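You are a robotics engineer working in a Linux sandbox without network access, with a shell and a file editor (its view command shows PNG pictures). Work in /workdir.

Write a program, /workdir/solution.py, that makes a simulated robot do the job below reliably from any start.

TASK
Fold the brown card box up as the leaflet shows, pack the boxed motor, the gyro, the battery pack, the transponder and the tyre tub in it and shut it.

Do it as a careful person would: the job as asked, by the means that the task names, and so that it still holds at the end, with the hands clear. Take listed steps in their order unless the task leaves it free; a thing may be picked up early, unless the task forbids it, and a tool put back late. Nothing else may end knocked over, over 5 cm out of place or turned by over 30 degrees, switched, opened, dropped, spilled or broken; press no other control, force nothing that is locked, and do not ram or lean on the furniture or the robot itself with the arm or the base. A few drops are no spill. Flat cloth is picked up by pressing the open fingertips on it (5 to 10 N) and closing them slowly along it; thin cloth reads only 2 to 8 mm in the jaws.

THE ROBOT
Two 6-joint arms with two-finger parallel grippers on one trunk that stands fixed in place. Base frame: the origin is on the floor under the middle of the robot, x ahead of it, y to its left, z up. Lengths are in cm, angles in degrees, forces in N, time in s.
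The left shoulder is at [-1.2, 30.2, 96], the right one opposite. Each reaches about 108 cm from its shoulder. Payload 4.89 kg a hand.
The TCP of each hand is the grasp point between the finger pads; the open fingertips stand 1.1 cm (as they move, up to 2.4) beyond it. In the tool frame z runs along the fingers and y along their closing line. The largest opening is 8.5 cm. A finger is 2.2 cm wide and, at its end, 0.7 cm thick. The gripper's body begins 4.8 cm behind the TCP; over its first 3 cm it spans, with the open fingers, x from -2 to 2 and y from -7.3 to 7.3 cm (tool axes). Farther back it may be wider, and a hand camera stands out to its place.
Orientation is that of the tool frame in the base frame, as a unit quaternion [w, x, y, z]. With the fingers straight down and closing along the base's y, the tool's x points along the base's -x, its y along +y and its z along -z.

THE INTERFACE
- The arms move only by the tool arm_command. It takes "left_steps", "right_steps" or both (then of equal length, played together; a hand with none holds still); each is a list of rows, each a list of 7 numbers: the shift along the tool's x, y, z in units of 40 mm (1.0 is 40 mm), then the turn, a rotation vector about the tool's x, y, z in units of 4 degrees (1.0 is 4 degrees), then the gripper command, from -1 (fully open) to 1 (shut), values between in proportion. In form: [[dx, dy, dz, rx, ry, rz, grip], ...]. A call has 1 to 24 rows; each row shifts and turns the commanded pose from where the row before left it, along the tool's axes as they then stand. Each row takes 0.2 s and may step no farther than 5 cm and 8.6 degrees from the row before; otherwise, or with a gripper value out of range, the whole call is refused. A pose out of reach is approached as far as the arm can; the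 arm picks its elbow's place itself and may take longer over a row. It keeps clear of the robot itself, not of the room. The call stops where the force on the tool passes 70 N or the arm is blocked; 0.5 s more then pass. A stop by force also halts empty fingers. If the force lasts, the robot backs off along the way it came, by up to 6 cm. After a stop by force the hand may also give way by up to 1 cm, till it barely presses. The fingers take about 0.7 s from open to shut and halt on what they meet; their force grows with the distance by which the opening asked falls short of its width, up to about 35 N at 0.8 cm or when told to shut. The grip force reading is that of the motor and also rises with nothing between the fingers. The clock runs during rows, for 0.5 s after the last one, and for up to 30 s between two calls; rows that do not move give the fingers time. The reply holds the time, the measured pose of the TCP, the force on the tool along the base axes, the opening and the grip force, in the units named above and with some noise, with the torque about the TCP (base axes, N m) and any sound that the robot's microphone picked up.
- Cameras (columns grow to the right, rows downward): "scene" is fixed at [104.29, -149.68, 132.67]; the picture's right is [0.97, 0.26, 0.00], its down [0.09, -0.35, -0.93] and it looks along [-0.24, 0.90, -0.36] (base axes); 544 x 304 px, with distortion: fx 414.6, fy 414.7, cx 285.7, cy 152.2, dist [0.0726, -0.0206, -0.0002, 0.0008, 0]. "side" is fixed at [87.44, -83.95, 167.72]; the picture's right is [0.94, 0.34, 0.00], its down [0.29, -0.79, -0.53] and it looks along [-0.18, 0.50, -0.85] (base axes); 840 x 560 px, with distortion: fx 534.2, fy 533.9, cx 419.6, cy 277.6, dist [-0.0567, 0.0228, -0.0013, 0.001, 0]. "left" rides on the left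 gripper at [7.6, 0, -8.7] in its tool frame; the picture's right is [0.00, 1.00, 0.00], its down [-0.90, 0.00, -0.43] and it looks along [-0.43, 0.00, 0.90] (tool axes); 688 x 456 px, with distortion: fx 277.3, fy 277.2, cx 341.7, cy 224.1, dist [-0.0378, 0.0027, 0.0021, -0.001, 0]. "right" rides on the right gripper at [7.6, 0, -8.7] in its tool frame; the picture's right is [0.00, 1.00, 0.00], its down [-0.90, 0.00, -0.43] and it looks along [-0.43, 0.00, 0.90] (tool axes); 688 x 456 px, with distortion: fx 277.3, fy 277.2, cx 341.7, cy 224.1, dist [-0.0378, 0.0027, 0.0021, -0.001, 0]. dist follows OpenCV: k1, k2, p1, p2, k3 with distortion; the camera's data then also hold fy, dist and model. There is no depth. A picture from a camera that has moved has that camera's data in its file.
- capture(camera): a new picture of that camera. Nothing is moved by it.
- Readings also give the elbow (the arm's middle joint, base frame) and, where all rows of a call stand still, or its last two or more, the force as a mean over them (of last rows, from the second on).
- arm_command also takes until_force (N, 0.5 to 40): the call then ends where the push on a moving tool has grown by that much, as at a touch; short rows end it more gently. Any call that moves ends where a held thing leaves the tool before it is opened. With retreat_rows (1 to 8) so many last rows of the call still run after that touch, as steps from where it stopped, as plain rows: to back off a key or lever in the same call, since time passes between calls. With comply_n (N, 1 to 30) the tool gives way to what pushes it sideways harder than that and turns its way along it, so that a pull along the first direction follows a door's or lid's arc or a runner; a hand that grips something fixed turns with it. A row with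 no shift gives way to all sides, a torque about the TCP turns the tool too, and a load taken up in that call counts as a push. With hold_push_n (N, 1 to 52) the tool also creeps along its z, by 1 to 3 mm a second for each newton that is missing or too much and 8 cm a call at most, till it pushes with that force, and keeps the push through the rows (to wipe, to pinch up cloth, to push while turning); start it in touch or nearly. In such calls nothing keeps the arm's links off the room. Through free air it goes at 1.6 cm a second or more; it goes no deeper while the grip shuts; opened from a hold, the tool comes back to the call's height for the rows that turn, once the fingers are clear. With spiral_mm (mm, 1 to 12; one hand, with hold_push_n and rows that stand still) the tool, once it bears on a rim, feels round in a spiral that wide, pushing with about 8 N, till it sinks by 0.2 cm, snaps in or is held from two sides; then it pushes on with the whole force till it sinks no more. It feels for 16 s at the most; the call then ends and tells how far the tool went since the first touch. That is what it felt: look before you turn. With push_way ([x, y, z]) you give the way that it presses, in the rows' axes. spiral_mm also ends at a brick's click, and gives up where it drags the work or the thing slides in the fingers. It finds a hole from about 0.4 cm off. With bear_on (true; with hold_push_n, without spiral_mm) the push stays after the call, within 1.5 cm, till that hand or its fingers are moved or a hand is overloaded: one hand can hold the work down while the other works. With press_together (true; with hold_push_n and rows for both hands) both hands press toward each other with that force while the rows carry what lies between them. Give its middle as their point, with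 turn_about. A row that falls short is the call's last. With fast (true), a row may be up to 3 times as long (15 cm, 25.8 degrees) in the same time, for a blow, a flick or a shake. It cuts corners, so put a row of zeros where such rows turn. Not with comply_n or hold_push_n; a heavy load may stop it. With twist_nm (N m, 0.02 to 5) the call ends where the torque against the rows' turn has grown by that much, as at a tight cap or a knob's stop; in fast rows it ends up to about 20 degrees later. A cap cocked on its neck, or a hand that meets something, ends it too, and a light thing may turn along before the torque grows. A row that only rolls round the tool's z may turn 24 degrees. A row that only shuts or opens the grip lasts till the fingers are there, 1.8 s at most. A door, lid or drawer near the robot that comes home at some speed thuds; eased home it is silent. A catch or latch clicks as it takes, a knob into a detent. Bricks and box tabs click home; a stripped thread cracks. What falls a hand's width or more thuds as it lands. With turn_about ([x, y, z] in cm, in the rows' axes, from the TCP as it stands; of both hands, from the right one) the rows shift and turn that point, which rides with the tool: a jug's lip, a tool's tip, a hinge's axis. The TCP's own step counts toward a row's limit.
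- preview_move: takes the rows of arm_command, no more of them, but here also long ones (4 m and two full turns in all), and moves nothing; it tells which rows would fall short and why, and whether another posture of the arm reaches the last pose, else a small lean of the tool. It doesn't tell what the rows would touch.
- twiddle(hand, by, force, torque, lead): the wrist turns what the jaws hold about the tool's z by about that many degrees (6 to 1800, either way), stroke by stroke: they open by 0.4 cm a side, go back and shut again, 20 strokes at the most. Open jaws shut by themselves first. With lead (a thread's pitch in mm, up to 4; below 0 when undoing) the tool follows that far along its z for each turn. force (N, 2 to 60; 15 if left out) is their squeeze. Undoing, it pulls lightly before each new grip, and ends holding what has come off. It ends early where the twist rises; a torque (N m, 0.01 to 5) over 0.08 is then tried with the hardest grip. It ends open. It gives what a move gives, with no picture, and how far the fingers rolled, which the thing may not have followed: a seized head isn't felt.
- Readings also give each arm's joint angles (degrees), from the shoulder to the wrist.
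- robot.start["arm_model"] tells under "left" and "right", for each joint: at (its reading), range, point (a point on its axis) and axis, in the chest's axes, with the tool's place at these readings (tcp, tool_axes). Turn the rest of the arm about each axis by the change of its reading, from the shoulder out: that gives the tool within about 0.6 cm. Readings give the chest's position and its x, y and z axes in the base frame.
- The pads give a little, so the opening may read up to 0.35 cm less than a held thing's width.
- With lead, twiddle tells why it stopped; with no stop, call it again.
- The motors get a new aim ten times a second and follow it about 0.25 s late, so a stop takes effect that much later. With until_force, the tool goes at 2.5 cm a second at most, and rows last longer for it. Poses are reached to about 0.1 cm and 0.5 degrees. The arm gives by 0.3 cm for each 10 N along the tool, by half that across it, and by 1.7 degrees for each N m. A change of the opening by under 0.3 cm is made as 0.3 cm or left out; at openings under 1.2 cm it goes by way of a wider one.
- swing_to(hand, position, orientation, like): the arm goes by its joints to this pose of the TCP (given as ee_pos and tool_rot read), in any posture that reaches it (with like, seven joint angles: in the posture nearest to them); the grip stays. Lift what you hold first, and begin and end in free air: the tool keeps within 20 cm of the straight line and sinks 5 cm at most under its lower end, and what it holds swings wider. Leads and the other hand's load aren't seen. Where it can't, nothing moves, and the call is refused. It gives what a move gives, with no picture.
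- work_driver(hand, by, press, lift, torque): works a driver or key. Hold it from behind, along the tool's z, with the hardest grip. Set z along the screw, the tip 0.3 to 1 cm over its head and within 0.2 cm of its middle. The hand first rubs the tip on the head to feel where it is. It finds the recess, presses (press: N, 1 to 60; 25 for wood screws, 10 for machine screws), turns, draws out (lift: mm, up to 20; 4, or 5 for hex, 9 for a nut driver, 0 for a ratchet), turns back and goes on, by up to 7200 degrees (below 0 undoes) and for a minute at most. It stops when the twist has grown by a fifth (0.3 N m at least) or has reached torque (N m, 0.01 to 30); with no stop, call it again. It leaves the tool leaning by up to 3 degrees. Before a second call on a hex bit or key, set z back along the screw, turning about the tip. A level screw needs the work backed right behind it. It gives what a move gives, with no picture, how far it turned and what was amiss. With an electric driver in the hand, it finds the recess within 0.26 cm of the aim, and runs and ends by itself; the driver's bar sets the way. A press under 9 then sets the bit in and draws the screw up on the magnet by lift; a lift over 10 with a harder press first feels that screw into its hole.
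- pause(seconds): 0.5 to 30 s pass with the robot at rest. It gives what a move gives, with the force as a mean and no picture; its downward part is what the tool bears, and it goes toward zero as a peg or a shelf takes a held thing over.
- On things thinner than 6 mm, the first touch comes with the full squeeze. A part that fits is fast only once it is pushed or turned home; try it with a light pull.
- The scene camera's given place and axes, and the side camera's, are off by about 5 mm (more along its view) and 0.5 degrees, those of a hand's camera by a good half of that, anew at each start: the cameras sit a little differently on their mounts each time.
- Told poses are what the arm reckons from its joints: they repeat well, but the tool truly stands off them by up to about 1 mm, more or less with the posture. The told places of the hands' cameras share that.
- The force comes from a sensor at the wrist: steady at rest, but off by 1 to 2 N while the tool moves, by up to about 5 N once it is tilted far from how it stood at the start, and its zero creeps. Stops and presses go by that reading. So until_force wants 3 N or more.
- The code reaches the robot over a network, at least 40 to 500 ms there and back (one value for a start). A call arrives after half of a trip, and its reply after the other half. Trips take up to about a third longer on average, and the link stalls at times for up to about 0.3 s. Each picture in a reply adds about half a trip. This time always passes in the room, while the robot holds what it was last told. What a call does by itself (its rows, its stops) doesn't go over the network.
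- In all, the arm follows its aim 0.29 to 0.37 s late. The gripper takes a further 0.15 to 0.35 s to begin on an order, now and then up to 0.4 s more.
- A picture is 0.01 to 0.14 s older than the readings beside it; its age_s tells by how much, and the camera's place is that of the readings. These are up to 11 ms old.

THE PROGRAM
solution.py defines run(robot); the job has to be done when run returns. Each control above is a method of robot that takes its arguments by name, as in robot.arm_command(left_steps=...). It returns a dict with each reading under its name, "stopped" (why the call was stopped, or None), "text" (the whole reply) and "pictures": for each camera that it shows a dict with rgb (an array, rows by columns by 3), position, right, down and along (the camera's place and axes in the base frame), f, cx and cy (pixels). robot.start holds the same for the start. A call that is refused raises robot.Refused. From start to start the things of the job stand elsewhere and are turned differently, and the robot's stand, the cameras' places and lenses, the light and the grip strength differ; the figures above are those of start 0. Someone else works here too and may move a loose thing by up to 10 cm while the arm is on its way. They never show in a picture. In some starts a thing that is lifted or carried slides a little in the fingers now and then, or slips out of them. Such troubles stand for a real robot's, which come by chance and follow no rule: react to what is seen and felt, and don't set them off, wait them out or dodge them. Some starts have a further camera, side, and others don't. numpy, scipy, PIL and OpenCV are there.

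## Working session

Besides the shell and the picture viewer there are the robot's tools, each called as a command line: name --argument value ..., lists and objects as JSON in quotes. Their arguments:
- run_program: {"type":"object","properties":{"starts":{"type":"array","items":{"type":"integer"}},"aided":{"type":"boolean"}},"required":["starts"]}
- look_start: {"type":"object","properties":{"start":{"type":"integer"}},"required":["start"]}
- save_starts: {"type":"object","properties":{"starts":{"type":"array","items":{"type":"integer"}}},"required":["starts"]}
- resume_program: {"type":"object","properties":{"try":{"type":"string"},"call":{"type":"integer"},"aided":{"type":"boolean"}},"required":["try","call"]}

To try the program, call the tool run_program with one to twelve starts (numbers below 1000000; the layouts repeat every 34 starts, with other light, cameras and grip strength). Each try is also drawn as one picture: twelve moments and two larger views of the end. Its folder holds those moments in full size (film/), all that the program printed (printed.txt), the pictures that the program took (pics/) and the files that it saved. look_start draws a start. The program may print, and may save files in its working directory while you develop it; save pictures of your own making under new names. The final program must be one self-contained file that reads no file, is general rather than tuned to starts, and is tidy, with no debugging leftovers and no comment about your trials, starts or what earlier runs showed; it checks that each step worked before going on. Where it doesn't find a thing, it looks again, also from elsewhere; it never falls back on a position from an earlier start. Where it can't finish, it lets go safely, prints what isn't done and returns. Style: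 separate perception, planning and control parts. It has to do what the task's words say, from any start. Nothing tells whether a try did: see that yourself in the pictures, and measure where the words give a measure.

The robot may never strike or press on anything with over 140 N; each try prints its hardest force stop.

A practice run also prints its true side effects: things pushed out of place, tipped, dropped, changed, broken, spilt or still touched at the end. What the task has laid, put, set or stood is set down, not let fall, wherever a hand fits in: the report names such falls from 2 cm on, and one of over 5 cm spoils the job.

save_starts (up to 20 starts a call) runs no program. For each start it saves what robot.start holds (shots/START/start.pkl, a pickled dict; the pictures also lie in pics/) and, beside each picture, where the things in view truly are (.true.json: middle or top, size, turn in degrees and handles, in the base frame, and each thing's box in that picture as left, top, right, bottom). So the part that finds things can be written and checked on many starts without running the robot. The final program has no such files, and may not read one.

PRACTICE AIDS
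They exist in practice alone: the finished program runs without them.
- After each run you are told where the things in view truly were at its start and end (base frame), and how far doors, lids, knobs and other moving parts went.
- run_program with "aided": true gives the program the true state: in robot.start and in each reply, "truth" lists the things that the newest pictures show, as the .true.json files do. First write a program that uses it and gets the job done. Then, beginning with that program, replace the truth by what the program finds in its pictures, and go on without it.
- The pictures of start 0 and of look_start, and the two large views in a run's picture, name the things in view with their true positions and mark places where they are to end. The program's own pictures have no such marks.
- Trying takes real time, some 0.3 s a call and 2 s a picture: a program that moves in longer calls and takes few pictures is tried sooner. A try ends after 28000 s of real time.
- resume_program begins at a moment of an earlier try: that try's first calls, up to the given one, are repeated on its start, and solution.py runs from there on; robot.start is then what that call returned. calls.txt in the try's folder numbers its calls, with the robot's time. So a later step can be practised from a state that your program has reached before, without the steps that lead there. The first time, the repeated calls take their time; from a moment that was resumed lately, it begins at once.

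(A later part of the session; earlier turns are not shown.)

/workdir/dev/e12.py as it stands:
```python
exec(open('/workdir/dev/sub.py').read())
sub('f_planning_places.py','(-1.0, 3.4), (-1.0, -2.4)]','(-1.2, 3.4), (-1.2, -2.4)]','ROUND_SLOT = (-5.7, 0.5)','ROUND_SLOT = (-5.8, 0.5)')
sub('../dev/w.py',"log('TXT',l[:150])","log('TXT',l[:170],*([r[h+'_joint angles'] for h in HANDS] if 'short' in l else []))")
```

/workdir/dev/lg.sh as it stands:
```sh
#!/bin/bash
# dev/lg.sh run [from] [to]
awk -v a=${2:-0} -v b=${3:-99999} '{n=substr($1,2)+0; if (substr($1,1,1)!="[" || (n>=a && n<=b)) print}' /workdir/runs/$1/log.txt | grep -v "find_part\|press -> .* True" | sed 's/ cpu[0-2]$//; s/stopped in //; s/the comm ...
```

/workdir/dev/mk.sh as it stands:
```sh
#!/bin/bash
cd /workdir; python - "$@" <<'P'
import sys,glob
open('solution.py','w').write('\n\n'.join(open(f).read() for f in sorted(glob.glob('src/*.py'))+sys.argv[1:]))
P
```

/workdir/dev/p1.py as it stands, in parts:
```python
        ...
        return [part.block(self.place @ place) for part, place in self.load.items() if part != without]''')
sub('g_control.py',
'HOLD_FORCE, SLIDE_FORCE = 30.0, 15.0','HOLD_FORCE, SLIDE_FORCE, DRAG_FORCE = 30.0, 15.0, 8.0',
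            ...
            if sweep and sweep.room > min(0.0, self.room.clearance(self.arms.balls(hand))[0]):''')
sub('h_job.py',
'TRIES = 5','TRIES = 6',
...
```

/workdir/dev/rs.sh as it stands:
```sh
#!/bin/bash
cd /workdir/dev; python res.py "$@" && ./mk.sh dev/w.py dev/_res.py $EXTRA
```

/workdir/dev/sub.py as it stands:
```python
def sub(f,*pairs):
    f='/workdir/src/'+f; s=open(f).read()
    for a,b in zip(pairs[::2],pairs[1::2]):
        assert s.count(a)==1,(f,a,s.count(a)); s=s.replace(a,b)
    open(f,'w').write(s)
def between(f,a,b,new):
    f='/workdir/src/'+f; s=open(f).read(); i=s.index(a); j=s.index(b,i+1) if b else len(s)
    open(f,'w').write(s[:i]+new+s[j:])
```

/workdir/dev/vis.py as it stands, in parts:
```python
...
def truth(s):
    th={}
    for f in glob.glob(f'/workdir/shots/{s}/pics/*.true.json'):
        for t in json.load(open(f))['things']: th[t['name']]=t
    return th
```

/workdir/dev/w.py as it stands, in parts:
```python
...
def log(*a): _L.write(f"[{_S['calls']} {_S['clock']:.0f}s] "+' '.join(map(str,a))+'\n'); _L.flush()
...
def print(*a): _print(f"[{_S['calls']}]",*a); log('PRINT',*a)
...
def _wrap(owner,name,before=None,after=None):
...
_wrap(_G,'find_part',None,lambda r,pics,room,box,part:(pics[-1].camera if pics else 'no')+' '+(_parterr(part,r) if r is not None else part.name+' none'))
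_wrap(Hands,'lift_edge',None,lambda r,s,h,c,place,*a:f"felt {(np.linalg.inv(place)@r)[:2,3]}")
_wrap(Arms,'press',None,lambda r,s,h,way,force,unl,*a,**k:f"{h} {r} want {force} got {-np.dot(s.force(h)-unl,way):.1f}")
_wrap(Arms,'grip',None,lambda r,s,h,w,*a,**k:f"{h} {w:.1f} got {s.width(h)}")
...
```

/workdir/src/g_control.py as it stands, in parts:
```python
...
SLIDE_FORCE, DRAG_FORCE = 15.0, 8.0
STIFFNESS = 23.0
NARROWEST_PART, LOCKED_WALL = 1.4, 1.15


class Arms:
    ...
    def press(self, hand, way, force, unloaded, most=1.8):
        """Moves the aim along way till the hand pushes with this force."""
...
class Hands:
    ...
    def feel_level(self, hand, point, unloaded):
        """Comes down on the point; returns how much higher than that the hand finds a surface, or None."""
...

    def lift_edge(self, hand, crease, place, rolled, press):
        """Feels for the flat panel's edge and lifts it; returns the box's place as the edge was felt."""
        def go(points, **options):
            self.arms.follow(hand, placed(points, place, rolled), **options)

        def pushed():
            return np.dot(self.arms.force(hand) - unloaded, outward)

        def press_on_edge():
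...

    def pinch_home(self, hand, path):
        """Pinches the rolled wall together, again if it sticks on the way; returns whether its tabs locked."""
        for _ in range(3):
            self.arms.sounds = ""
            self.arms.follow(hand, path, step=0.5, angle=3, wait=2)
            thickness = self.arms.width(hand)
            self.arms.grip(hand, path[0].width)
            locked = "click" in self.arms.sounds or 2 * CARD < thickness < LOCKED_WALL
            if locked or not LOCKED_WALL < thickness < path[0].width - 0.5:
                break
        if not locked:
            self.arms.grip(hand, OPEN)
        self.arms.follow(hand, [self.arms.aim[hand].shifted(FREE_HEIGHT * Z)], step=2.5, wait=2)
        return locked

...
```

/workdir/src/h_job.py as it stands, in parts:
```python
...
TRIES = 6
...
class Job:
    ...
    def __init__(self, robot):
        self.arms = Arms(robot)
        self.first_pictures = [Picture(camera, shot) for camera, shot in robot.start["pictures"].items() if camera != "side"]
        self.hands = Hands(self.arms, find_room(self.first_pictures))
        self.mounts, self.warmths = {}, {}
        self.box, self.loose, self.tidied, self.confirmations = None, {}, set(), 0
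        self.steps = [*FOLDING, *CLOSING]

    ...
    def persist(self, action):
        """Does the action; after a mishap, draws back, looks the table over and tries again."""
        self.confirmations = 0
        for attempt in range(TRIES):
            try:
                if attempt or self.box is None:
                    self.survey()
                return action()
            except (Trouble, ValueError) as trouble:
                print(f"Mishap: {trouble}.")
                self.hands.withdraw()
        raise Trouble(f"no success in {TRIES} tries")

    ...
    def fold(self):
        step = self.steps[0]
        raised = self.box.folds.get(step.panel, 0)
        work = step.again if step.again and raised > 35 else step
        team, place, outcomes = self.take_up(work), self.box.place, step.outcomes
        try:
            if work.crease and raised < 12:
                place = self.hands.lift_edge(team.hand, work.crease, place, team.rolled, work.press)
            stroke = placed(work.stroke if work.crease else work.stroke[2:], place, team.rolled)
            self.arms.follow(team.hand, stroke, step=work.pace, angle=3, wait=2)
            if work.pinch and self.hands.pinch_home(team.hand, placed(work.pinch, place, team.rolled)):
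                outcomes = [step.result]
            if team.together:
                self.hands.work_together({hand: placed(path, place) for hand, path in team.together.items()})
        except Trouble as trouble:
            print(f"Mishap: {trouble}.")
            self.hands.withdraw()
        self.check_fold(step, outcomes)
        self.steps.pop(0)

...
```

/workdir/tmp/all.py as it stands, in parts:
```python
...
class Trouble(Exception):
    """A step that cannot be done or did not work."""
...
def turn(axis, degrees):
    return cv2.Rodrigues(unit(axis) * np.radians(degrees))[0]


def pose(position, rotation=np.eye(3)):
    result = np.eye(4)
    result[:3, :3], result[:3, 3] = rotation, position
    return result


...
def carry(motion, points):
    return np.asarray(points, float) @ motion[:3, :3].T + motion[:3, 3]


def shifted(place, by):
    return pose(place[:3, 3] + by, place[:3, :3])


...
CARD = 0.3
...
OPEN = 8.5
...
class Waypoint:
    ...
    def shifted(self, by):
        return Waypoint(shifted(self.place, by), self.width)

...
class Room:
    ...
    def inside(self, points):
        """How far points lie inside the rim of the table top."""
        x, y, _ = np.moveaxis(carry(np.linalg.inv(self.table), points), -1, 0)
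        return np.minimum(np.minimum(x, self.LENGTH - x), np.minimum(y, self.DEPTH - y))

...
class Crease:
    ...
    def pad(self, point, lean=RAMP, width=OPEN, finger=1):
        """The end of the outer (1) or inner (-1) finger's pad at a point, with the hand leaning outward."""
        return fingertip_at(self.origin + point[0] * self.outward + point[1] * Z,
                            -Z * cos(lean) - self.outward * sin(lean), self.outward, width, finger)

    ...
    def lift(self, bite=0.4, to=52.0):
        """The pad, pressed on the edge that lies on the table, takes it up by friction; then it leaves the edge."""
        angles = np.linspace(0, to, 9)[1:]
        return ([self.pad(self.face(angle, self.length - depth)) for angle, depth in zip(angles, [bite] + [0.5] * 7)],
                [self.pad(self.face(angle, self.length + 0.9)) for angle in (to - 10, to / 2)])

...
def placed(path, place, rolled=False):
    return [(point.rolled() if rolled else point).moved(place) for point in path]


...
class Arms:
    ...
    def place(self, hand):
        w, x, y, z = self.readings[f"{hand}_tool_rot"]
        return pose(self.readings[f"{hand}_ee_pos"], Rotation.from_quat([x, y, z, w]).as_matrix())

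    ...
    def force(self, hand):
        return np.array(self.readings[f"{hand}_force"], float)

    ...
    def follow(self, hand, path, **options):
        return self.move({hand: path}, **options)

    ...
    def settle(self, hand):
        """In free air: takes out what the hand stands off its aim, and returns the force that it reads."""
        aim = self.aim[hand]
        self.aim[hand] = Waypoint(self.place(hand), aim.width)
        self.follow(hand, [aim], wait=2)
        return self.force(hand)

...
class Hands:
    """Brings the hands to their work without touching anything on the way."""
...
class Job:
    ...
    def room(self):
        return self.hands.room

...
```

```bash
cd /workdir; cat > dev/e14.py <<'E'
def _le(s,hand,crease,place,rolled,press):
    def go(points,**o): s.arms.follow(hand,placed(points,place,rolled),**o)
    out=place[:3,:3]@crease.outward; L=crease.length
    def rd(): 
        f=s.arms.force(hand)-unl; d=(s.arms.place(hand)-placed([crease.pad((L,0))],place,rolled)[0].place)[:3,3]
        return f"(x{d@out:.2f} z{d[2]:.2f} F{f@out:.1f} {f[2]:.1f})"
    b=_S['truth']['brown card box']; tp=pose([*b['centre'][:2],74],turn(Z,b['yaw']))
    log('inside true',s.room.inside(carry(tp,crease.origin+L*crease.outward)),'believed',s.room.inside(carry(place,crease.origin+L*crease.outward)))
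    go([crease.pad((L+.7,.8))],step=1.0,wait=2); unl=s.arms.settle(hand)
    go([crease.pad((L-2,.8))],step=1.0); o=[]
    for h in (.4,.3,.2,.1,0,-.1): go([crease.pad((L-2,h))],step=.3,wait=3); o.append(f"h{h}"+rd())
    log('card',*o)
    go([crease.pad((L-2,.8)),crease.pad((L+.7,.8))],step=1.0)
    for h in (.2,.14,.08,.02,-.04,-.1,-.2):
        go([crease.pad((L+.9,h))],step=.3,wait=2); o=[rd()]
        for x in (.4,.2,0,-.15,-.3,-.45):
            go([crease.pad((L+x,h))],step=.15,wait=3); o.append(rd())
        go([crease.pad((L-.5,h+.6))],step=.3,wait=3); o.append('up'+rd())
        log('h',h,*o)
        go([crease.pad((L+.9,h+.6))],step=.3)
    raise SystemExit
Hands.lift_edge=_le
E
EXTRA=dev/e14.py dev/rs.sh 070_start22 274 8 "(0,0,0)"; grep -n "def inside" -A8 src/*.py
```

```text
src/c_arm.py:197:    def inside(self, points):
src/c_arm.py-198-        """How far points lie inside the rim of the table top."""
src/c_arm.py-199-        x, y, _ = np.moveaxis(carry(np.linalg.inv(self.table), points), -1, 0)
src/c_arm.py-200-        return np.minimum(np.minimum(x, self.LENGTH - x), np.minimum(y, self.DEPTH - y))
src/c_arm.py-201-
src/c_arm.py-202-    def fixtures(self):
src/c_arm.py-203-        width, height = self.LEAFLET_SIZE
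src/c_arm.py-204-        sheet = self.leaflet @ pose(np.zeros(3), turn(X, -self.LEAFLET_LEAN))
src/c_arm.py-205-        return [block(self.table, (-150, self.WALL, -100), (250, self.WALL + 50, 200)),
```

resume_program --try "070_start22" --call 274 --aided true

```text
start 22: the program ran to its end; ended at 907 s after 89 calls; force stops 0; side effects: none; picture: runs/071_start22/film.png
truly, at the start (base frame, cm): brown card box middle [73.9, -28.6, 74.1], turned 45.0 degrees; boxed motor middle [109.0, -40.3, 75.2], turned -117.0 degrees; brown card box inside top [73.8, -28.4, 74.3], turned 45.0 degrees; gyro middle [92.8, -47.9, 75.0], turned -28.0 degrees; battery pack middle [98.4, -43.9, 75.2], turned -67.0 degrees; transponder middle [44.8, 0.9, 75.0], turned 13.0 degrees; tyre tub middle [68.0, 5.6, 75.1], turned -26.0 degrees; brown card box lid flap middle [53.8, -8.5, 74.1], turned to 0.0 degrees (shut 90.0, open 0.0); brown card box right lid wing middle [67.8, -6.8, 74.1], turned to 0.0 degrees (shut 90.0, open 0.0); brown card box lid middle [60.2, -14.9, 74.1], turned to 0.0 degrees (shut 90.0, open 0.0); brown card box left back ear middle [58.3, -30.2, 74.1], turned to 0.0 degrees (shut 90.0, open 0.0); brown card box left side middle [65.3, -37.2, 74.1], turned to 0.0 degrees (shut 90.0, open 0.0); brown card box left lid wing middle [52.1, -22.5, 74.1], turned to 0.0 degrees (shut 90.0, open 0.0); brown card box right back ear middle [75.5, -12.9, 74.1], turned to 0.0 degrees (shut 90.0, open 0.0); brown card box back wall middle [66.9, -21.5, 74.1], turned to -0.0 degrees (shut 90.0, open 0.0); card box leaflet middle [89.9, -8.8, 88.5], turned -45.0 degrees
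truly, at the end (base frame, cm): brown card box middle [67.8, -26.8, 74.2], turned 44.0 degrees; boxed motor middle [109.0, -40.3, 75.2], turned -117.0 degrees; brown card box inside top [67.7, -26.7, 74.3], turned 44.0 degrees; gyro middle [92.8, -47.9, 75.0], turned -28.0 degrees; battery pack middle [98.4, -43.9, 75.2], turned -67.0 degrees; transponder middle [46.2, 8.0, 75.0], turned 12.0 degrees; tyre tub middle [68.0, 5.6, 75.1], turned -26.0 degrees; brown card box lid middle [54.2, -12.9, 74.2], turned to 0.0 degrees (shut 90.0, open 0.0); brown card box right lid wing middle [61.9, -4.9, 74.2], turned to 0.4 degrees (shut 90.0, open 0.0); brown card box right back ear middle [67.8, -17.0, 76.7], turned to 91.2 degrees (shut 90.0, open 0.0); brown card box back wall middle [60.8, -19.7, 74.2], turned to -0.0 degrees (shut 90.0, open 0.0); brown card box lid flap middle [47.9, -6.5, 74.2], turned to 0.1 degrees (shut 90.0, open 0.0); brown card box left lid wing middle [46.0, -20.5, 74.2], turned to 0.7 degrees (shut 90.0, open 0.0); brown card box left back ear middle [58.1, -26.6, 76.7], turned to 93.3 degrees (shut 90.0, open 0.0); brown card box right side middle [74.7, -20.0, 76.7], turned to 89.4 degrees (shut 90.0, open 0.0); brown card box left side middle [60.9, -33.6, 76.7], turned to 89.7 degrees (shut 90.0, open 0.0)
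truly, parts that move: brown card box lid flap turns from 90 (shut) to 0 (open) degrees: 0 at the start, 0 to 0.1 on the way, 0.1 at the end; brown card box right lid wing turns from 90 (shut) to 0 (open) degrees: 0 at the start, 0 to 0.4 on the way, 0.4 at the end; brown card box lid turns from 90 (shut) to 0 (open) degrees: 0 at the start, -0.1 to 0.1 on the way, 0 at the end; brown card box left back ear turns from 90 (shut) to 0 (open) degrees: 0 at the start, -44.8 to 165.1 on the way, 93.3 at the end; brown card box left side turns from 90 (shut) to 0 (open) degrees: 0 at the start, 0 to 148.8 on the way, 89.7 at the end; brown card box left lid wing turns from 90 (shut) to 0 (open) degrees: 0 at the start, 0 to 6.7 on the way, 0.7 at the end; brown card box right back ear turns from 90 (shut) to 0 (open) degrees: 0 at the start, -34.9 to 162.1 on the way, 91.2 at the end; brown card box back wall turns from 90 (shut) to 0 (open) degrees: -0 at the start, -0.1 to 0.5 on the way, -0 at the end
```

```bash
cd /workdir; W=400 dev/lg.sh 071_start22; python - <<'P'
import json
for l in open('/workdir/runs/070_start22/truth.jsonl'):
    n,T=json.loads(l)
    if n<20:
        print(n,[ (t['name'],t.get('centre')) for t in T if 'table' in t['name'] or 'leaf' in t['name']]); break
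P
grep -n "def trueroom" -A14 dev/*.py
```

```text
[274 0s] take_up ======== fold the left wing up
[277 752s] check_place -> left boxerr [0. 0.] 0.0
[285 773s] check_place -> right boxerr [-0.07 -0.07] 0.0
[287 777s] take_up -> right rolled False hold [ 5.12 18.35  2.95] lean 32
[287 777s] inside true 0.3913780286484432 believed 0.4620887067670978
[296 790s] card h0.4(x-2.04 z0.46 F0.2 0.8) h0.3(x-1.99 z0.36 F0.4 1.1) h0.2(x-2.05 z0.30 F-0.4 2.6) h0.1(x-2.01 z0.25 F0.9 4.4) h0(x-2.04 z0.24 F1.6 6.0) h-0.1(x-1.97 z0.19 F1.8 7.4)
[305 806s] h 0.2 (x0.84 z0.24 F0.1 1.1) (x0.43 z0.27 F0.2 0.8) (x0.24 z0.26 F0.5 0.5) (x0.03 z0.27 F0.8 0.6) (x-0.13 z0.26 F0.1 0.1) (x-0.25 z0.23 F0.8 1.1) (x-0.41 z0.24 F1.6 2.2) up(x-0.49 z0.85 F0.4 -0.3)
[314 821s] h 0.14 (x0.92 z0.18 F0.3 1.0) (x0.44 z0.19 F0.3 0.7) (x0.23 z0.21 F0.2 0.6) (x0.06 z0.24 F0.3 0.4) (x-0.11 z0.23 F0.3 0.9) (x-0.32 z0.17 F0.1 1.1) (x-0.36 z0.22 F0.8 1.4) up(x-0.50 z0.84 F1.1 0.5)
[323 837s] h 0.08 (x0.86 z0.12 F0.1 0.9) (x0.46 z0.20 F0.8 1.0) (x0.25 z0.17 F0.8 1.3) (x0.02 z0.13 F0.0 0.3) (x-0.10 z0.10 F0.2 0.1) (x-0.27 z0.17 F0.1 0.3) (x-0.37 z0.20 F1.9 3.0) up(x-0.47 z0.75 F0.9 0.3)
[332 853s] h 0.02 (x0.91 z0.15 F0.4 0.6) (x0.45 z0.12 F0.1 1.0) (x0.26 z0.11 F0.7 0.7) (x0.02 z0.12 F0.1 1.2) (x-0.13 z0.11 F0.6 0.9) (x-0.30 z0.10 F0.1 1.0) (x-0.43 z0.20 F0.9 4.1) up(x-0.44 z0.68 F0.6 0.6)
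[341 868s] h -0.04 (x0.86 z0.05 F0.2 0.6) (x0.47 z0.04 F0.7 0.2) (x0.25 z0.08 F0.8 0.1) (x0.07 z0.03 F0.7 0.0) (x-0.10 z0.04 F0.5 0.3) (x-0.21 z0.05 F0.9 0.3) (x-0.30 z0.01 F3.7 1.7) up(x-0.37 z0.56 F4.0 -0.9)
[350 884s] h -0.1 (x0.95 z-0.01 F0.4 1.1) (x0.48 z0.00 F0.4 0.6) (x0.28 z0.04 F0.8 0.7) (x0.07 z-0.01 F-0.1 0.7) (x-0.10 z0.01 F-0.5 1.6) (x-0.22 z0.02 F0.1 1.9) (x-0.30 z0.02 F3.7 0.7) up(x-0.44 z0.61 F0.1 0.7)
[359 900s] h -0.2 (x0.93 z-0.05 F0.4 0.3) (x0.43 z-0.06 F0.6 0.5) (x0.28 z-0.04 F0.4 0.6) (x0.26 z-0.08 F7.8 0.6) (x0.26 z-0.09 F10.3 1.6) (x0.29 z-0.11 F15.3 2.1) (x0.28 z-0.14 F21.1 3.2) up(x-0.52 z0.51 F0.1 0.7)
3 []
dev/ld.py:21:def trueroom(s): return Room(truetable(s),trueleaf(s))
dev/ld.py-22-def runpics(run,first=1,last=9999):
dev/ld.py-23-    out=[]
dev/ld.py-24-    for f in sorted(glob.glob(f'/workdir/runs/{run}/pics/[0-9][0-9][0-9]*_*.png')):
dev/ld.py-25-        n,c=os.path.basename(f)[:-4].split('_')[:2]
dev/ld.py-26-        if first<=int(n)<=last: p=Picture(c,loadpic(f)); p.n=int(n); out.append(p)
dev/ld.py-27-    return out
dev/ld.py-28-def rel(A,B):
dev/ld.py-29-    M=np.linalg.inv(A)@B; return np.array([M[0,3],M[1,3],bearing(M[:3,0])])
dev/ld.py-30-def callpics(run):
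dev/ld.py-31-    """pictures by call number"""
dev/ld.py-32-    calls=[int(l.split()[0]) for l in open(f'/workdir/runs/{run}/calls.txt') if 'capture' in l]
dev/ld.py-33-    fs=[f for f in sorted(glob.glob(f'/workdir/runs/{run}/pics/[0-9][0-9][0-9]*_*.png'),key=lambda f:int(os.path.basename(f).split('_')[0])) if not os.path.basename(f).startswith('000')]
dev/ld.py-34-    return dict(zip(calls[-len(fs):],fs))
dev/ld.py-35-def pic(f,mounts={},warm={}):
```

```bash
cd /workdir; python - <<'P'
exec(open('/workdir/dev/sub.py').read())
between('g_control.py','    def lift_edge(','    def pinch_home(','''    def meet_edge(self, hand, edge, outward, height, push, unloaded):
        """From beside the edge, moves in at this height till the finger pushes; returns how far out it met something."""
        self.arms.follow(hand, [self.arms.aim[hand].shifted((height + (edge.place - self.arms.aim[hand].place)[2, 3]) * Z)],
                         step=0.3, wait=2)
        self.arms.follow(hand, [self.arms.aim[hand].shifted(-0.4 * outward)], step=0.15, wait=3)
        if not self.arms.press(hand, -outward, push, unloaded, most=1.3):
            raise Trouble("the finger does not meet the card's edge")
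        give = np.dot(self.arms.force(hand) - unloaded, outward) / STIFFNESS
        return np.dot((self.arms.aim[hand].place - edge.place)[:3, 3], outward) + give

    def feel_edge(self, hand, edge, outward, push, unloaded, attempt):
        """Pushes on the flat card's edge from the side, with the finger as low as the table lets it be."""
        def go(*spots):
            self.arms.follow(hand, [edge.shifted(out * outward + up * Z) for out, up in spots], step=0.5, wait=2)

        level = self.feel_level(hand, edge.shifted(0.6 * outward), unloaded)
        if level is not None:
            return self.meet_edge(hand, edge, outward, level - 0.15, push, unloaded)
        # Beyond the table's rim, the finger meets the rim or the card; the level just behind that tells which.
        out = self.meet_edge(hand, edge, outward, -0.3, push, unloaded)
        go((out + 0.4, -0.3), (out + 0.4, 0.8), (out - 0.18, 0.8))
        level = self.feel_level(hand, edge.shifted((out - 0.18) * outward), unloaded) or 0.0
        if level < CARD / 2:
            return self.meet_edge(hand, edge, outward, level - 0.15, push, unloaded)
        go((out - 0.18, 0.8), (out + 0.5, 0.8))
        height = min(level - CARD, 0.1) - RIM_DEPTHS[attempt % len(RIM_DEPTHS)]
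        return self.meet_edge(hand, edge, outward, height, push, unloaded)

    def lift_edge(self, hand, crease, place, rolled, push, attempt):
        """Lifts the flat panel by its edge; returns the box's place as it was felt, and whether the edge stayed on the pad."""
        outward, (edge,) = place[:3, :3] @ crease.outward, placed([crease.pad((crease.length, 0))], place, rolled)
        self.arms.follow(hand, [edge.shifted(0.6 * outward + 0.8 * Z)], step=1.0, wait=2)
        unloaded = self.arms.settle(hand)
        place = shifted(place, self.feel_edge(hand, edge, outward, push, unloaded, attempt) * outward)
        rise, leave = crease.lift(push / STIFFNESS)
        self.arms.follow(hand, placed(rise, place, rolled), step=0.3, wait=2)
        stayed = np.dot(self.arms.force(hand) - unloaded, outward) > 0.35 * push
        self.arms.follow(hand, placed(leave, place, rolled), step=1.0)
        return place, stayed

''')
sub('g_control.py','STIFFNESS = 23.0\n','STIFFNESS = 23.0\nRIM_DEPTHS = (0.25, 0.07, 0.02, 0.12)\n')
sub('h_job.py','''                place = self.hands.lift_edge(team.hand, work.crease, place, team.rolled, work.press)
''','''                place, stayed = self.hands.lift_edge(team.hand, work.crease, place, team.rolled, work.press, self.attempt)
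                if work.pinch and not stayed:
                    raise Trouble("the edge slipped off the finger")
''','''        for attempt in range(TRIES):
            try:
                if attempt or''','''        for self.attempt in range(TRIES):
            try:
                if self.attempt or''','''self.box, self.loose, self.tidied, self.confirmations = None, {}, set(), 0''','''self.box, self.loose, self.tidied = None, {}, set()
        self.attempt, self.confirmations = 0, 0''')
sub('../dev/w.py','''lambda r,s,h,c,place,*a:f"felt {(np.linalg.inv(place)@r)[:2,3]}")''','''lambda r,s,h,c,place,*a:f"felt {(np.linalg.inv(place)@r[0])[:2,3]} {r[1]}")
_wrap(Hands,'meet_edge',None,lambda r,s,h,e,o,ht,*a:f"h{ht:.2f} out {r:.2f}")''')
P
cat dev/sub.py; dev/rs.sh 070_start22 274 8 "(0,0,0)" 11
```

```text
def sub(f,*pairs):
    f='/workdir/src/'+f; s=open(f).read()
    for a,b in zip(pairs[::2],pairs[1::2]):
        assert s.count(a)==1,(f,a,s.count(a)); s=s.replace(a,b)
    open(f,'w').write(s)
def between(f,a,b,new):
    f='/workdir/src/'+f; s=open(f).read(); i=s.index(a); j=s.index(b,i+1) if b else len(s)
    open(f,'w').write(s[:i]+new+s[j:])
```

resume_program --try "070_start22" --call 274 --aided true

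```text
start 22: the program ran to its end; ended at 1398 s after 250 calls; force stops 0; side effects: none; picture: runs/072_start22/film.png
truly, at the start (base frame, cm): brown card box middle [73.9, -28.6, 74.1], turned 45.0 degrees; boxed motor middle [109.0, -40.3, 75.2], turned -117.0 degrees; brown card box inside top [73.8, -28.4, 74.3], turned 45.0 degrees; gyro middle [92.8, -47.9, 75.0], turned -28.0 degrees; battery pack middle [98.4, -43.9, 75.2], turned -67.0 degrees; transponder middle [44.8, 0.9, 75.0], turned 13.0 degrees; tyre tub middle [68.0, 5.6, 75.1], turned -26.0 degrees; brown card box lid flap middle [53.8, -8.5, 74.1], turned to 0.0 degrees (shut 90.0, open 0.0); brown card box right lid wing middle [67.8, -6.8, 74.1], turned to 0.0 degrees (shut 90.0, open 0.0); brown card box lid middle [60.2, -14.9, 74.1], turned to 0.0 degrees (shut 90.0, open 0.0); brown card box left back ear middle [58.3, -30.2, 74.1], turned to 0.0 degrees (shut 90.0, open 0.0); brown card box left side middle [65.3, -37.2, 74.1], turned to 0.0 degrees (shut 90.0, open 0.0); brown card box left lid wing middle [52.1, -22.5, 74.1], turned to 0.0 degrees (shut 90.0, open 0.0); brown card box right back ear middle [75.5, -12.9, 74.1], turned to 0.0 degrees (shut 90.0, open 0.0); brown card box back wall middle [66.9, -21.5, 74.1], turned to -0.0 degrees (shut 90.0, open 0.0); card box leaflet middle [89.9, -8.8, 88.5], turned -45.0 degrees
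truly, at the end (base frame, cm): brown card box middle [67.9, -27.1, 74.2], turned 44.0 degrees; boxed motor middle [109.0, -40.3, 75.2], turned -117.0 degrees; brown card box inside top [67.8, -26.9, 74.3], turned 44.0 degrees; gyro middle [92.8, -47.9, 75.0], turned -28.0 degrees; battery pack middle [98.4, -43.9, 75.2], turned -67.0 degrees; transponder middle [46.2, 8.0, 75.0], turned 12.0 degrees; tyre tub middle [68.0, 5.6, 75.1], turned -26.0 degrees; brown card box right back ear middle [68.0, -17.3, 76.7], turned to 91.1 degrees (shut 90.0, open 0.0); brown card box right side middle [74.9, -20.3, 76.7], turned to 89.1 degrees (shut 90.0, open 0.0); brown card box back wall middle [61.0, -19.9, 74.2], turned to -0.1 degrees (shut 90.0, open 0.0); brown card box left back ear middle [58.2, -26.8, 76.7], turned to 93.1 degrees (shut 90.0, open 0.0); brown card box lid middle [54.4, -13.1, 74.1], turned to 0.1 degrees (shut 90.0, open 0.0); brown card box right lid wing middle [62.2, -5.1, 74.2], turned to 0.5 degrees (shut 90.0, open 0.0); brown card box wall top middle [72.9, -32.2, 79.3], turned to 84.4 degrees (shut 90.0, open 0.0); brown card box inner wall middle [72.6, -31.9, 76.8], turned to 94.7 degrees (shut 90.0, open 0.0); brown card box left side middle [61.0, -33.8, 76.7], turned to 89.5 degrees (shut 90.0, open 0.0)
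truly, parts that move: brown card box lid flap turns from 90 (shut) to 0 (open) degrees: 0 at the start, 0 to 0.2 on the way, 0.2 at the end; brown card box right lid wing turns from 90 (shut) to 0 (open) degrees: 0 at the start, 0 to 0.5 on the way, 0.5 at the end; brown card box lid turns from 90 (shut) to 0 (open) degrees: 0 at the start, 0 to 0.1 on the way, 0.1 at the end; brown card box left back ear turns from 90 (shut) to 0 (open) degrees: 0 at the start, 0 to 93.4 on the way, 93.1 at the end; brown card box left side turns from 90 (shut) to 0 (open) degrees: 0 at the start, 0 to 89.9 on the way, 89.5 at the end; brown card box left lid wing turns from 90 (shut) to 0 (open) degrees: 0 at the start, 0 to 0.2 on the way, 0.2 at the end; brown card box right back ear turns from 90 (shut) to 0 (open) degrees: 0 at the start, 0 to 91.3 on the way, 91.1 at the end; brown card box back wall turns from 90 (shut) to 0 (open) degrees: -0 at the start, -0.1 to -0 on the way, -0.1 at the end
[317] Mishap: the card has not stayed as it should on trying to fold the left wing up.
[362] Mishap: the card has not stayed as it should on trying to fold the left wing up.
[404] Mishap: the card has not stayed as it should on trying to fold the left wing up.
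[447] Mishap: the card has not stayed as it should on trying to fold the left wing up.
[472] Mishap: the finger does not meet the card's edge.
[483] Mishap: the card has not stayed as it should on trying to fold the left wing up.
[524] Mishap: the card has not stayed as it should on trying to fold the left wing up.
[524] Stopped: no success in 6 tries. Not done: fold the left wing up; fold the right wing up; fold the flap up; pack the boxed motor; pack the gyro; pack the battery pack; pack the transponder; pack the tyre tub; raise the lid; shut the box.
```

```bash
cd /workdir; W=130 dev/lg.sh 072_start22; echo; W=210 dev/lg.sh 070_start29 345 530
```

```text
[274 0s] take_up ======== fold the left wing up
[277 752s] check_place -> left boxerr [0. 0.] 0.0
[285 773s] check_place -> right boxerr [-0.07 -0.07] 0.0
[287 777s] take_up -> right rolled False hold [ 5.12 18.35  2.95] lean 32
[291 783s] feel_level -> None
[295 790s] meet_edge -> h-0.30 out 0.52
[298 796s] feel_level -> -0.287
[301 801s] meet_edge -> h-0.44 out 0.48
[303 807s] lift_edge -> felt [-0.48  0.  ] False
[313 840s] fold_state -> {left wing: 28} n1 truth {left back ear: 93, left side: 90, right back ear: 91, wall top: 84, left front 
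[313 840s] fold_state -> {left wing: 4} n1 truth {left back ear: 93, left side: 90, right back ear: 91, wall top: 84, left front e
[317 854s] fold_state -> {left wing: 4} n2 truth {right back ear: 91, right side: 90, left back ear: 93, wall top: 84, inner wall:
[317 854s] fold_state -> {left wing: 0} n2 truth {right back ear: 91, right side: 90, left back ear: 93, wall top: 84, inner wall:
[317 854s] check_fold TROUBLE the card has not stayed as it should on trying to fold the left wing up
[317 854s] PRINT Mishap: the card has not stayed as it should on trying to fold the left wing up.
[321 861s] survey -> boxerr [ 0.07 -0.22] 0.2 at (46.7,13.9,90) boxed motor err [0. 0.] 0; gyro err [0. 0.] 0; battery pack err [0
[321 861s] take_up ======== fold the left wing up
[324 876s] check_place -> left boxerr [ 0.07 -0.22] 0.2
[331 890s] check_place -> right boxerr [ 0.07 -0.22] -0.8
[333 894s] take_up -> right rolled False hold [ 5.12 18.35  2.95] lean 32
[337 900s] feel_level -> None
[340 905s] meet_edge -> h-0.30 out 0.39
[342 910s] feel_level -> -0.117
[346 916s] meet_edge -> h-0.27 out 0.35
[348 922s] lift_edge -> felt [-0.35  0.  ] False
[358 956s] fold_state -> {left wing: 4} n1 truth {left back ear: 93, left side: 90, right back ear: 91, wall top: 84, left front e
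[358 956s] fold_state -> {left wing: 4} n1 truth {left back ear: 93, left side: 90, right back ear: 91, wall top: 84, left front e
[362 970s] fold_state -> {left wing: 4} n2 truth {right back ear: 91, right side: 89, wall top: 84, inner wall: 95, front wall: 90
[362 970s] fold_state -> {left wing: 0} n2 truth {right back ear: 91, right side: 89, wall top: 84, inner wall: 95, front wall: 90
[362 970s] check_fold TROUBLE the card has not stayed as it should on trying to fold the left wing up
[362 970s] PRINT Mishap: the card has not stayed as it should on trying to fold the left wing up.
[366 977s] survey -> boxerr [ 0.05 -0.19] -0.6 at (46.7,13.9,90) boxed motor err [0. 0.] 0; gyro err [0. 0.] 0; battery pack err [
[366 977s] take_up ======== fold the left wing up
[368 992s] check_place -> left boxerr [ 0.05 -0.19] -0.6
[374 1006s] check_place -> right boxerr [ 0.05 -0.19] -0.6
[376 1009s] take_up -> right rolled False hold [ 5.12 18.35  2.95] lean 32
[380 1016s] feel_level -> None
[383 1020s] meet_edge -> h-0.30 out 0.52
[385 1025s] feel_level -> -0.131
[388 1030s] meet_edge -> h-0.28 out 0.50
[390 1036s] lift_edge -> felt [-0.5 -0. ] False
[400 1070s] fold_state -> {left wing: 0} n1 truth {left back ear: 93, left side: 90, right back ear: 91, wall top: 84, left front 
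[400 1070s] fold_state -> {left wing: 4} n1 truth {left back ear: 93, left side: 90, right back ear: 91, wall top: 84, left front 
[404 1083s] fold_state -> {left wing: 2} n2 truth {right back ear: 91, right side: 89, wall top: 84, inner wall: 95, front wall: 9
[404 1083s] fold_state -> {left wing: 2} n2 truth {right back ear: 91, right side: 89, wall top: 84, inner wall: 95, front wall: 9
[404 1083s] check_fold TROUBLE the card has not stayed as it should on trying to fold the left wing up
[404 1083s] PRINT Mishap: the card has not stayed as it should on trying to fold the left wing up.
[408 1090s] survey -> boxerr [ 0.11 -0.25] -0.5 at (46.8,13.9,89) boxed motor err [0. 0.] 0; gyro err [0. 0.] 0; battery pack err 
[408 1090s] take_up ======== fold the left wing up
[410 1105s] check_place -> left boxerr [ 0.11 -0.25] -0.5
[416 1118s] check_place -> right boxerr [ 0.11 -0.25] -0.5
[418 1122s] take_up -> right rolled False hold [ 5.12 18.35  2.95] lean 32
[422 1128s] feel_level -> None
[425 1133s] meet_edge -> h-0.30 out 0.47
[428 1139s] feel_level -> -0.256
[431 1144s] meet_edge -> h-0.41 out 0.44
[433 1150s] lift_edge -> felt [-0.44  0.  ] False
[443 1184s] fold_state -> {left wing: 0} n1 truth {left back ear: 93, left side: 90, right back ear: 91, wall top: 84, left front 
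[443 1184s] fold_state -> {left wing: 4} n1 truth {left back ear: 93, left side: 90, right back ear: 91, wall top: 84, left front 
[447 1198s] fold_state -> {left wing: 6} n2 truth {right back ear: 91, right side: 89, wall top: 84, inner wall: 95, front wall: 9
[447 1198s] fold_state -> {left wing: 2} n2 truth {right back ear: 91, right side: 89, wall top: 84, inner wall: 95, front wall: 9
[447 1198s] check_fold TROUBLE the card has not stayed as it should on trying to fold the left wing up
[447 1198s] PRINT Mishap: the card has not stayed as it should on trying to fold the left wing up.
[451 1205s] survey -> boxerr [ 0.05 -0.31] -0.4 at (46.8,13.9,89) boxed motor err [0. 0.] 0; gyro err [0. 0.] 0; battery pack err 
[451 1205s] take_up ======== fold the left wing up
[453 1220s] check_place -> left boxerr [ 0.05 -0.31] -0.4
[459 1234s] check_place -> right boxerr [ 0.05 -0.31] -0.4
[461 1237s] take_up -> right rolled False hold [ 5.12 18.35  2.95] lean 32
[465 1244s] feel_level -> None
[472 1255s] press -> right False want 9.0 got 6.9
[472 1255s] meet_edge TROUBLE the finger does not meet the cards edge
[472 1255s] lift_edge TROUBLE the finger does not meet the cards edge
[472 1255s] PRINT Mishap: the finger does not meet the cards edge.
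[479 1273s] fold_state -> {left wing: 0} n1 truth {left back ear: 93, left side: 90, right back ear: 91, wall top: 84, left front 
[479 1273s] fold_state -> {left wing: 4} n1 truth {left back ear: 93, left side: 90, right back ear: 91, wall top: 84, left front 
[483 1287s] fold_state -> {left wing: 4} n2 truth {right back ear: 91, right side: 89, wall top: 84, inner wall: 95, front wall: 9
[483 1287s] fold_state -> {left wing: 0} n2 truth {right back ear: 91, right side: 89, wall top: 84, inner wall: 95, front wall: 9
[483 1287s] check_fold TROUBLE the card has not stayed as it should on trying to fold the left wing up
[483 1287s] PRINT Mishap: the card has not stayed as it should on trying to fold the left wing up.
[487 1294s] survey -> boxerr [ 0.08 -0.22] -0.3 at (46.9,13.8,89) boxed motor err [0. 0.] 0; gyro err [0. 0.] 0; battery pack err 
[487 1294s] take_up ======== fold the left wing up
[489 1308s] check_place -> left boxerr [ 0.08 -0.22] -0.3
[495 1322s] check_place -> right boxerr [ 0.08 -0.22] -0.3
[497 1325s] take_up -> right rolled False hold [ 5.12 18.35  2.95] lean 32
[501 1332s] feel_level -> None
[503 1335s] meet_edge -> h-0.30 out 0.53
[505 1340s] feel_level -> 0.0046
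[508 1344s] meet_edge -> h-0.15 out 0.41
[510 1350s] lift_edge -> felt [-0.41  0.  ] False
[520 1384s] fold_state -> {left wing: 0} n1 truth {left back ear: 93, left side: 90, right back ear: 91, wall top: 84, left front 
[520 1384s] fold_state -> {left wing: 2} n1 truth {left back ear: 93, left side: 90, right back ear: 91, wall top: 84, left front 
[524 1397s] fold_state -> {left wing: 4} n2 truth {right back ear: 91, right side: 89, left back ear: 93, wall top: 84, inner wall
[524 1397s] fold_state -> {left wing: 0} n2 truth {right back ear: 91, right side: 89, left back ear: 93, wall top: 84, inner wall
[524 1397s] check_fold TROUBLE the card has not stayed as it should on trying to fold the left wing up
[524 1397s] PRINT Mishap: the card has not stayed as it should on trying to fold the left wing up.
[524 1397s] PRINT Stopped: no success in 6 tries. Not done: fold the left wing up; fold the right wing up; fold the flap up; pack 
[524 1397s] END cpu 41.878196963

[347 982s] check_place -> left boxerr [0.08 0.06] 0.0
[349 987s] take_up -> left rolled False hold [ 4.   14.28  2.8 ] lean 45
[352 992s] feel_level -> 0.0821
[357 1004s] lift_edge -> felt [-0.   -0.01]
[367 1039s] fold_state -> {flap: 58} n1 truth {right lid wing: 97, right back ear: 96, lid flap: 55, left lid wing: 96, left back ear: 93, right side: 90, wall top: 84}
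[367 1039s] fold_state -> {flap: 52} n1 truth {right lid wing: 97, right back ear: 96, lid flap: 55, left lid wing: 96, left back ear: 93, right side: 90, wall top: 84}
[367 1039s] check_fold -> boxerr [0.38 0.23] 0.6
[367 1039s] plan_place -> 2 steps (45.6,13.9,94) cpu6
[369 1056s] carry_out ======== transponder right lean 0 h8.5 (19.3,36.9,78) > (42.0,17.8,4) {}
[373 1065s] grip -> right 0.0 got 2.75
[376 1077s] STOP row 9 (right hand): the force on the tool changed by as much as was asked; {right: ([0., 0., 0.])}
[377 1079s] grip -> right 3.8 got 3.73
[379 1082s] check_place -> right boxerr [0.38 0.23] 0.6
[380 1082s] carry_out -> transponder err [0.1  0.02] 1
[381 1088s] carry_out ======== boxed motor right lean 15 h8.5 (78.5,29.5,91) > (48.0,18.3,4) {}
[384 1095s] STOP row 12 (right hand): the force on the tool changed by as much as was asked; {right: ([ 1., -0.,  1.])}
[385 1097s] grip -> right 5.6 got 5.64
[386 1099s] carry_out TROUBLE the fingers met something beside the boxed motor
[386 1099s] PRINT Mishap: the fingers met something beside the boxed motor.
[396 1127s] survey -> boxerr [0.   0.11] 0.5 at (45.5,14.3,94) battery pack err [0.01 0.11] 3; tyre tub err [0.01 0.29] 82; boxed motor err [ 0.08 -0.16] -2; gyro err [ 29.95 -34.3 ] 2 cpu6
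[397 1132s] carry_out ======== gyro right lean 15 h8.5 (43.6,20.6,90) > (47.6,18.5,4) {}
[400 1139s] carry_out TROUBLE the gyro is not in sight
[400 1139s] PRINT Mishap: the gyro is not in sight.
[411 1174s] survey -> boxerr [-0.02  0.06] 0.5 at (45.4,14.3,94) battery pack err [0.01 0.11] 3; tyre tub err [0.01 0.29] 82; boxed motor err [ 0.08 -0.16] -2; gyro err [-0.31  0.01] -7 cpu6
[413 1184s] carry_out ======== boxed motor right lean 30 h8.5 (83.6,26.9,70) > (47.8,18.7,4) {}
[419 1203s] grip -> right 0.0 got 3.0
[423 1217s] STOP row 8 (right hand): the force on the tool changed by as much as was asked; {right: ([-0., -0., -1.])}
[424 1219s] grip -> right 4.0 got 3.97
[425 1221s] check_place -> right boxerr [-0.02  0.06] 0.5
[426 1221s] carry_out -> boxed motor err [-0.06  0.07] 0
[428 1230s] carry_out ======== battery pack right lean 44 h13.0 (80.4,40.8,95) > (63.0,27.0,95) {}
[432 1240s] grip -> right 0.0 got 2.59
[435 1254s] STOP row 10 (right hand): the force on the tool changed by as much as was asked; {right: ([ 3., -0., -1.])}
[436 1256s] grip -> right 3.6 got 3.59
[438 1258s] carry_out -> battery pack err [0.13 0.07] -13
[439 1262s] carry_out ======== battery pack right lean 0 h8.5 (63.3,27.3,78) > (42.1,12.9,4) {}
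[443 1272s] grip -> right 0.0 got 2.59
[446 1284s] STOP row 9 (right hand): the force on the tool changed by as much as was asked; {right: ([ 0., -1.,  0.])}
[447 1286s] grip -> right 3.6 got 3.59
[449 1288s] check_place -> right boxerr [-0.02  0.06] 0.5
[450 1288s] carry_out -> battery pack err [0.08 0.07] 0
[451 1294s] carry_out ======== gyro right lean 30 h8.5 (89.3,17.9,98) > (47.9,13.3,-176) {}
[454 1300s] carry_out TROUBLE the gyro is not in sight
[454 1300s] PRINT Mishap: the gyro is not in sight.
[464 1328s] survey -> boxerr [0.01 0.15] 0.5 at (45.5,14.3,94) tyre tub err [0.01 0.29] 82 cpu7
[467 1344s] carry_out ======== tyre tub right lean 0 h8.5 (5.0,23.0,48) > (45.5,8.9,34) {}
[471 1353s] grip -> right 0.0 got 4.32
[475 1368s] STOP row 8 (right hand): the force on the tool changed by as much as was asked; {right: ([ 0., -0.,  1.])}
[476 1370s] grip -> right 5.3 got 5.37
[478 1372s] check_place -> right boxerr [0.01 0.15] 0.5
[479 1372s] carry_out -> tyre tub err [0.2  0.05] 82
[479 1372s] take_up ======== raise the lid
[483 1386s] check_place -> right boxerr [0.01 0.15] 0.5
[490 1401s] check_place -> left boxerr [0.01 0.15] 0.5
[492 1405s] take_up -> left rolled False hold [ 0.   -8.53  7.71] lean 25
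[499 1425s] fold_state -> {back: 14} n1 truth {wall top: 84, inner wall: 95, front wall: 90, right front ear: 90, left front ear: 90, right side: 90, left side: 90, right back ear: 96, left back ear: 93}
[499 1425s] fold_state -> {back: 14} n1 truth {wall top: 84, inner wall: 95, front wall: 90, right front ear: 90, left front ear: 90, right side: 90, left side: 90, right back ear: 96, left back ear: 93}
[499 1425s] check_fold -> boxerr [0.25 0.22] -0.4
[499 1425s] take_up ======== shut the box
[501 1428s] check_place -> right boxerr [0.25 0.22] -0.4
[507 1441s] check_place -> left boxerr [0.25 0.22] -0.4
[509 1445s] take_up -> left rolled False hold [ 0.   -8.53  7.71] lean 25
[521 1499s] fold_state -> {back: 87, lid: 92, flap: 89} n1 truth {lid: 95, right back ear: 90, right lid wing: 96, back wall: 88, right side: 90, wall top: 88, right front ear: 90, left back ear: 90, inner wall
[521 1499s] fold_state -> {back: 88, lid: 94, flap: 84} n1 truth {lid: 95, right back ear: 90, right lid wing: 96, back wall: 88, right side: 90, wall top: 88, right front ear: 90, left back ear: 90, inner wall
[522 1508s] TXT left hand out of reach, approached as far as the arm can: row 15 (row 15: the arm would meet the robots body; short by 1.6 cm and 4.0 degrees) [49.9, -15.5, 0.0, 132.6, 50.7, 131.0, 30.1] [11.7,
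[522 1508s] check_fold TROUBLE a pose was out of reach
[524 1510s] extra views {lid: 95, wall top: 88, right lid wing: 96, right side: 90, right back ear: 90, right front ear: 90, back wall: 88, inner wall: 92, lid flap: 84}
[524 1510s] PRINT Mishap: a pose was out of reach.
[528 1519s] survey -> boxerr [-0.01 -0.05] 0.7 at (45.7,14.3,94) 
[528 1519s] take_up ======== shut the box
[530 1525s] check_place -> right boxerr [-0.01 -0.05] 0.7
```

```bash
cd /workdir; python - <<'P'
exec(open('/workdir/dev/sub.py').read())
between('g_control.py','    def meet_edge(','    def lift_edge(','''    def meet_edge(self, hand, edge, outward, push, unloaded):
        """Moves in on the edge till the finger pushes on something; returns how far outside the edge that is."""
        self.arms.follow(hand, [self.arms.aim[hand].shifted(-0.3 * outward)], step=0.15, wait=3)
        if not self.arms.press(hand, -outward, push, unloaded, most=1.4):
            raise Trouble("the finger does not meet the card's edge")
        return np.dot((self.arms.place(hand) - edge.place)[:3, 3], outward)

    def feel_edge(self, hand, edge, outward, push, unloaded, attempt):
        """Pushes on the flat card's edge, with the finger on the table or, beyond its rim, about level with it."""
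        def go(*spots):
            self.arms.follow(hand, [edge.shifted(out * outward + up * Z) for out, up in spots], step=0.4, wait=2)

        out = 0.6
        level = self.feel_level(hand, edge.shifted(out * outward), unloaded)
        if level is None:
            # What the finger meets from beyond the rim may be the rim or the card; the level just behind it tells which.
            go((out, -0.3))
            out = self.meet_edge(hand, edge, outward, push, unloaded) - 0.3
            go((out + 0.7, -0.3), (out + 0.7, 0.8), (out, 0.8))
            self.arms.settle(hand)
            level = max(self.feel_level(hand, edge.shifted(out * outward), unloaded) or 0.0, -0.1)
        if level < CARD / 2 or out == 0.6:
            go((out, level - 0.15))
        else:
            overhangs = self.room.inside(edge.tip()) < -0.3
            depth = RIM_DEPTHS[(attempt - overhangs) % len(RIM_DEPTHS)]
            go((out, 0.8), (out + 0.7, 0.8), (out + 0.7, min(level - CARD, 0.1) - depth))
            self.arms.settle(hand)
        return self.meet_edge(hand, edge, outward, push, unloaded)

''')
sub('g_control.py','RIM_DEPTHS = (0.25, 0.07, 0.02, 0.12)','RIM_DEPTHS = (-0.03, -0.07, 0.02, 0.2)')
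sub('../dev/w.py','''lambda r,s,h,e,o,ht,*a:f"h{ht:.2f} out {r:.2f}")''','''lambda r,s,h,e,o,*a:f"z{(s.arms.place(h)-e.place)[2,3]:.2f} out {r:.2f} aim {(s.arms.aim[h].place-e.place)[:3,3]@o+(s.arms.force(h)-a[1])@o/23:.2f}")''')
P
sed -n 1,56p src/c_arm.py
```

```text
# ======================================================================================
# Model of the arms and the room
# ======================================================================================

TABLE_HEIGHT = 74.0
OPEN = 8.5
PAD_HALF_WIDTH, FINGER_THICKNESS = 1.1, 0.7
UPPER_ARM, FOREARM, SHOULDER_SHIFT, WRIST_SHIFT, WRIST_LINK, TOOL_LENGTH = 42.5, 39.2, 13.8, 13.35, 10.0, 24.21
MIRROR = {"left": -1.0, "right": 1.0}
SHOULDER = {"left": np.array([6.0, 42.0, 96.0]), "right": np.array([6.0, -42.0, 96.0])}
JOINT_LOW = np.array([-120.0, -70.0, 16.0, -55.0, 14.0, -171.0])
JOINT_HIGH = np.array([120.0, 100.0, 143.0, 262.0, 164.0, 171.0])
JOINT_SLACK = np.array([8.0, 8.0, 17.0, 8.0, 5.0, 3.0])
FINGER_BALLS = 4
CAMERA_PLACE, CLEAR_SIGHT = np.array([7.6, 0.0, -8.7]), 11.5


def other(hand):
    return HANDS[1 - HANDS.index(hand)]


def tip_length(width):
    """How far the fingertips stand beyond the TCP at this opening."""
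    return np.sqrt(5.715 ** 2 - (np.asarray(width) / 2 - 0.54) ** 2) - 3.25


@dataclass
class Waypoint:
    """A pose of the TCP with the opening of the fingers."""
    place: np.ndarray
    width: float

    def moved(self, motion):
        return Waypoint(motion @ self.place, self.width)

    def shifted(self, by):
        return Waypoint(shifted(self.place, by), self.width)

    def opened(self, width):
        return Waypoint(self.place, width)

    def drawn_back(self, by):
        return self.shifted(-by * self.place[:3, 2])

    def rolled(self):
        """The same grip with the two fingers changed over."""
        return Waypoint(self.place @ pose(np.zeros(3), turn(Z, 180)), self.width)


def fingertip_at(point, along, closing, width, finger=0):
    """Puts the end of one pad (finger 1 or -1), or the middle between them (0), at a point."""
    rotation = frame(along, closing)
    return Waypoint(pose(point - rotation @ [0, finger * width / 2, tip_length(width)], rotation), width)


def refined_together(paths, step, angle):
```

```bash
cd /workdir; python - <<'P'
exec(open('/workdir/dev/sub.py').read())
between('g_control.py','    def meet_edge(','    def lift_edge(','''    def meet_edge(self, hand, outward, push, unloaded):
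        self.arms.follow(hand, [self.arms.aim[hand].shifted(-0.3 * outward)], step=0.15, wait=3)
        if not self.arms.press(hand, -outward, push, unloaded, most=1.4):
            raise Trouble("the finger does not meet the card's edge")

    def go_beside_edge(self, hand, edge, outward, unloaded, attempt):
        """Sets the finger on the table beside the flat card's edge or, beyond the table's rim, about level with it."""
        def go(*spots):
            self.arms.follow(hand, [edge.shifted(out * outward + up * Z) for out, up in spots], step=0.4, wait=2)

        level = self.feel_level(hand, edge.shifted(BESIDE * outward), unloaded)
        if level is not None:
            return go((BESIDE, level - 0.15))
        # What the finger meets from beyond the rim may be the rim or the card; the level just behind it tells which.
        go((BESIDE, -0.3))
        self.meet_edge(hand, outward, 7.0, unloaded)
        out = np.dot((self.arms.place(hand) - edge.place)[:3, 3], outward) - 0.3
        go((out + 0.7, -0.3), (out + 0.7, 0.8), (out, 0.8))
        self.arms.settle(hand)
        level = max(self.feel_level(hand, edge.shifted(out * outward), unloaded) or 0.0, -0.1)
        if level < CARD / 2:
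            return go((out, level - 0.15))
        overhangs = int(self.room.inside(edge.place[:3, 3] + OPEN / 2 * outward) < -0.3)
        height = min(level - CARD, 0.1) + RIM_HEIGHTS[(attempt - overhangs) % len(RIM_HEIGHTS)]
        go((out, 0.8), (out + 0.7, 0.8), (out + 0.7, height))
        self.arms.settle(hand)

''')
sub('g_control.py','RIM_DEPTHS = (-0.03, -0.07, 0.02, 0.2)','BESIDE, RIM_HEIGHTS = 0.6, (0.03, 0.07, -0.02, -0.2)',
'edge.shifted(0.6 * outward + 0.8 * Z)','edge.shifted(BESIDE * outward + 0.8 * Z)',
'''        place = shifted(place, self.feel_edge(hand, edge, outward, push, unloaded, attempt) * outward)
''','''        self.go_beside_edge(hand, edge, outward, unloaded, attempt)
        self.meet_edge(hand, outward, push, unloaded)
        felt = (self.arms.aim[hand].place - edge.place)[:3, 3] + (self.arms.force(hand) - unloaded) / STIFFNESS
        place = shifted(place, np.dot(felt, outward) * outward)
''')
between('../dev/w.py',"_wrap(Hands,'meet_edge'","_wrap(Arms,'press'",'''_wrap(Hands,'meet_edge',None,lambda r,s,h,o,*a:f"z{s.arms.place(h)[2,3]-74:.2f} out {s.arms.place(h)[:3,3]@o:.2f}")
''')
P
dev/rs.sh 070_start22 274 8 "(0,0,0)" 11
```

```text
(no output)
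```

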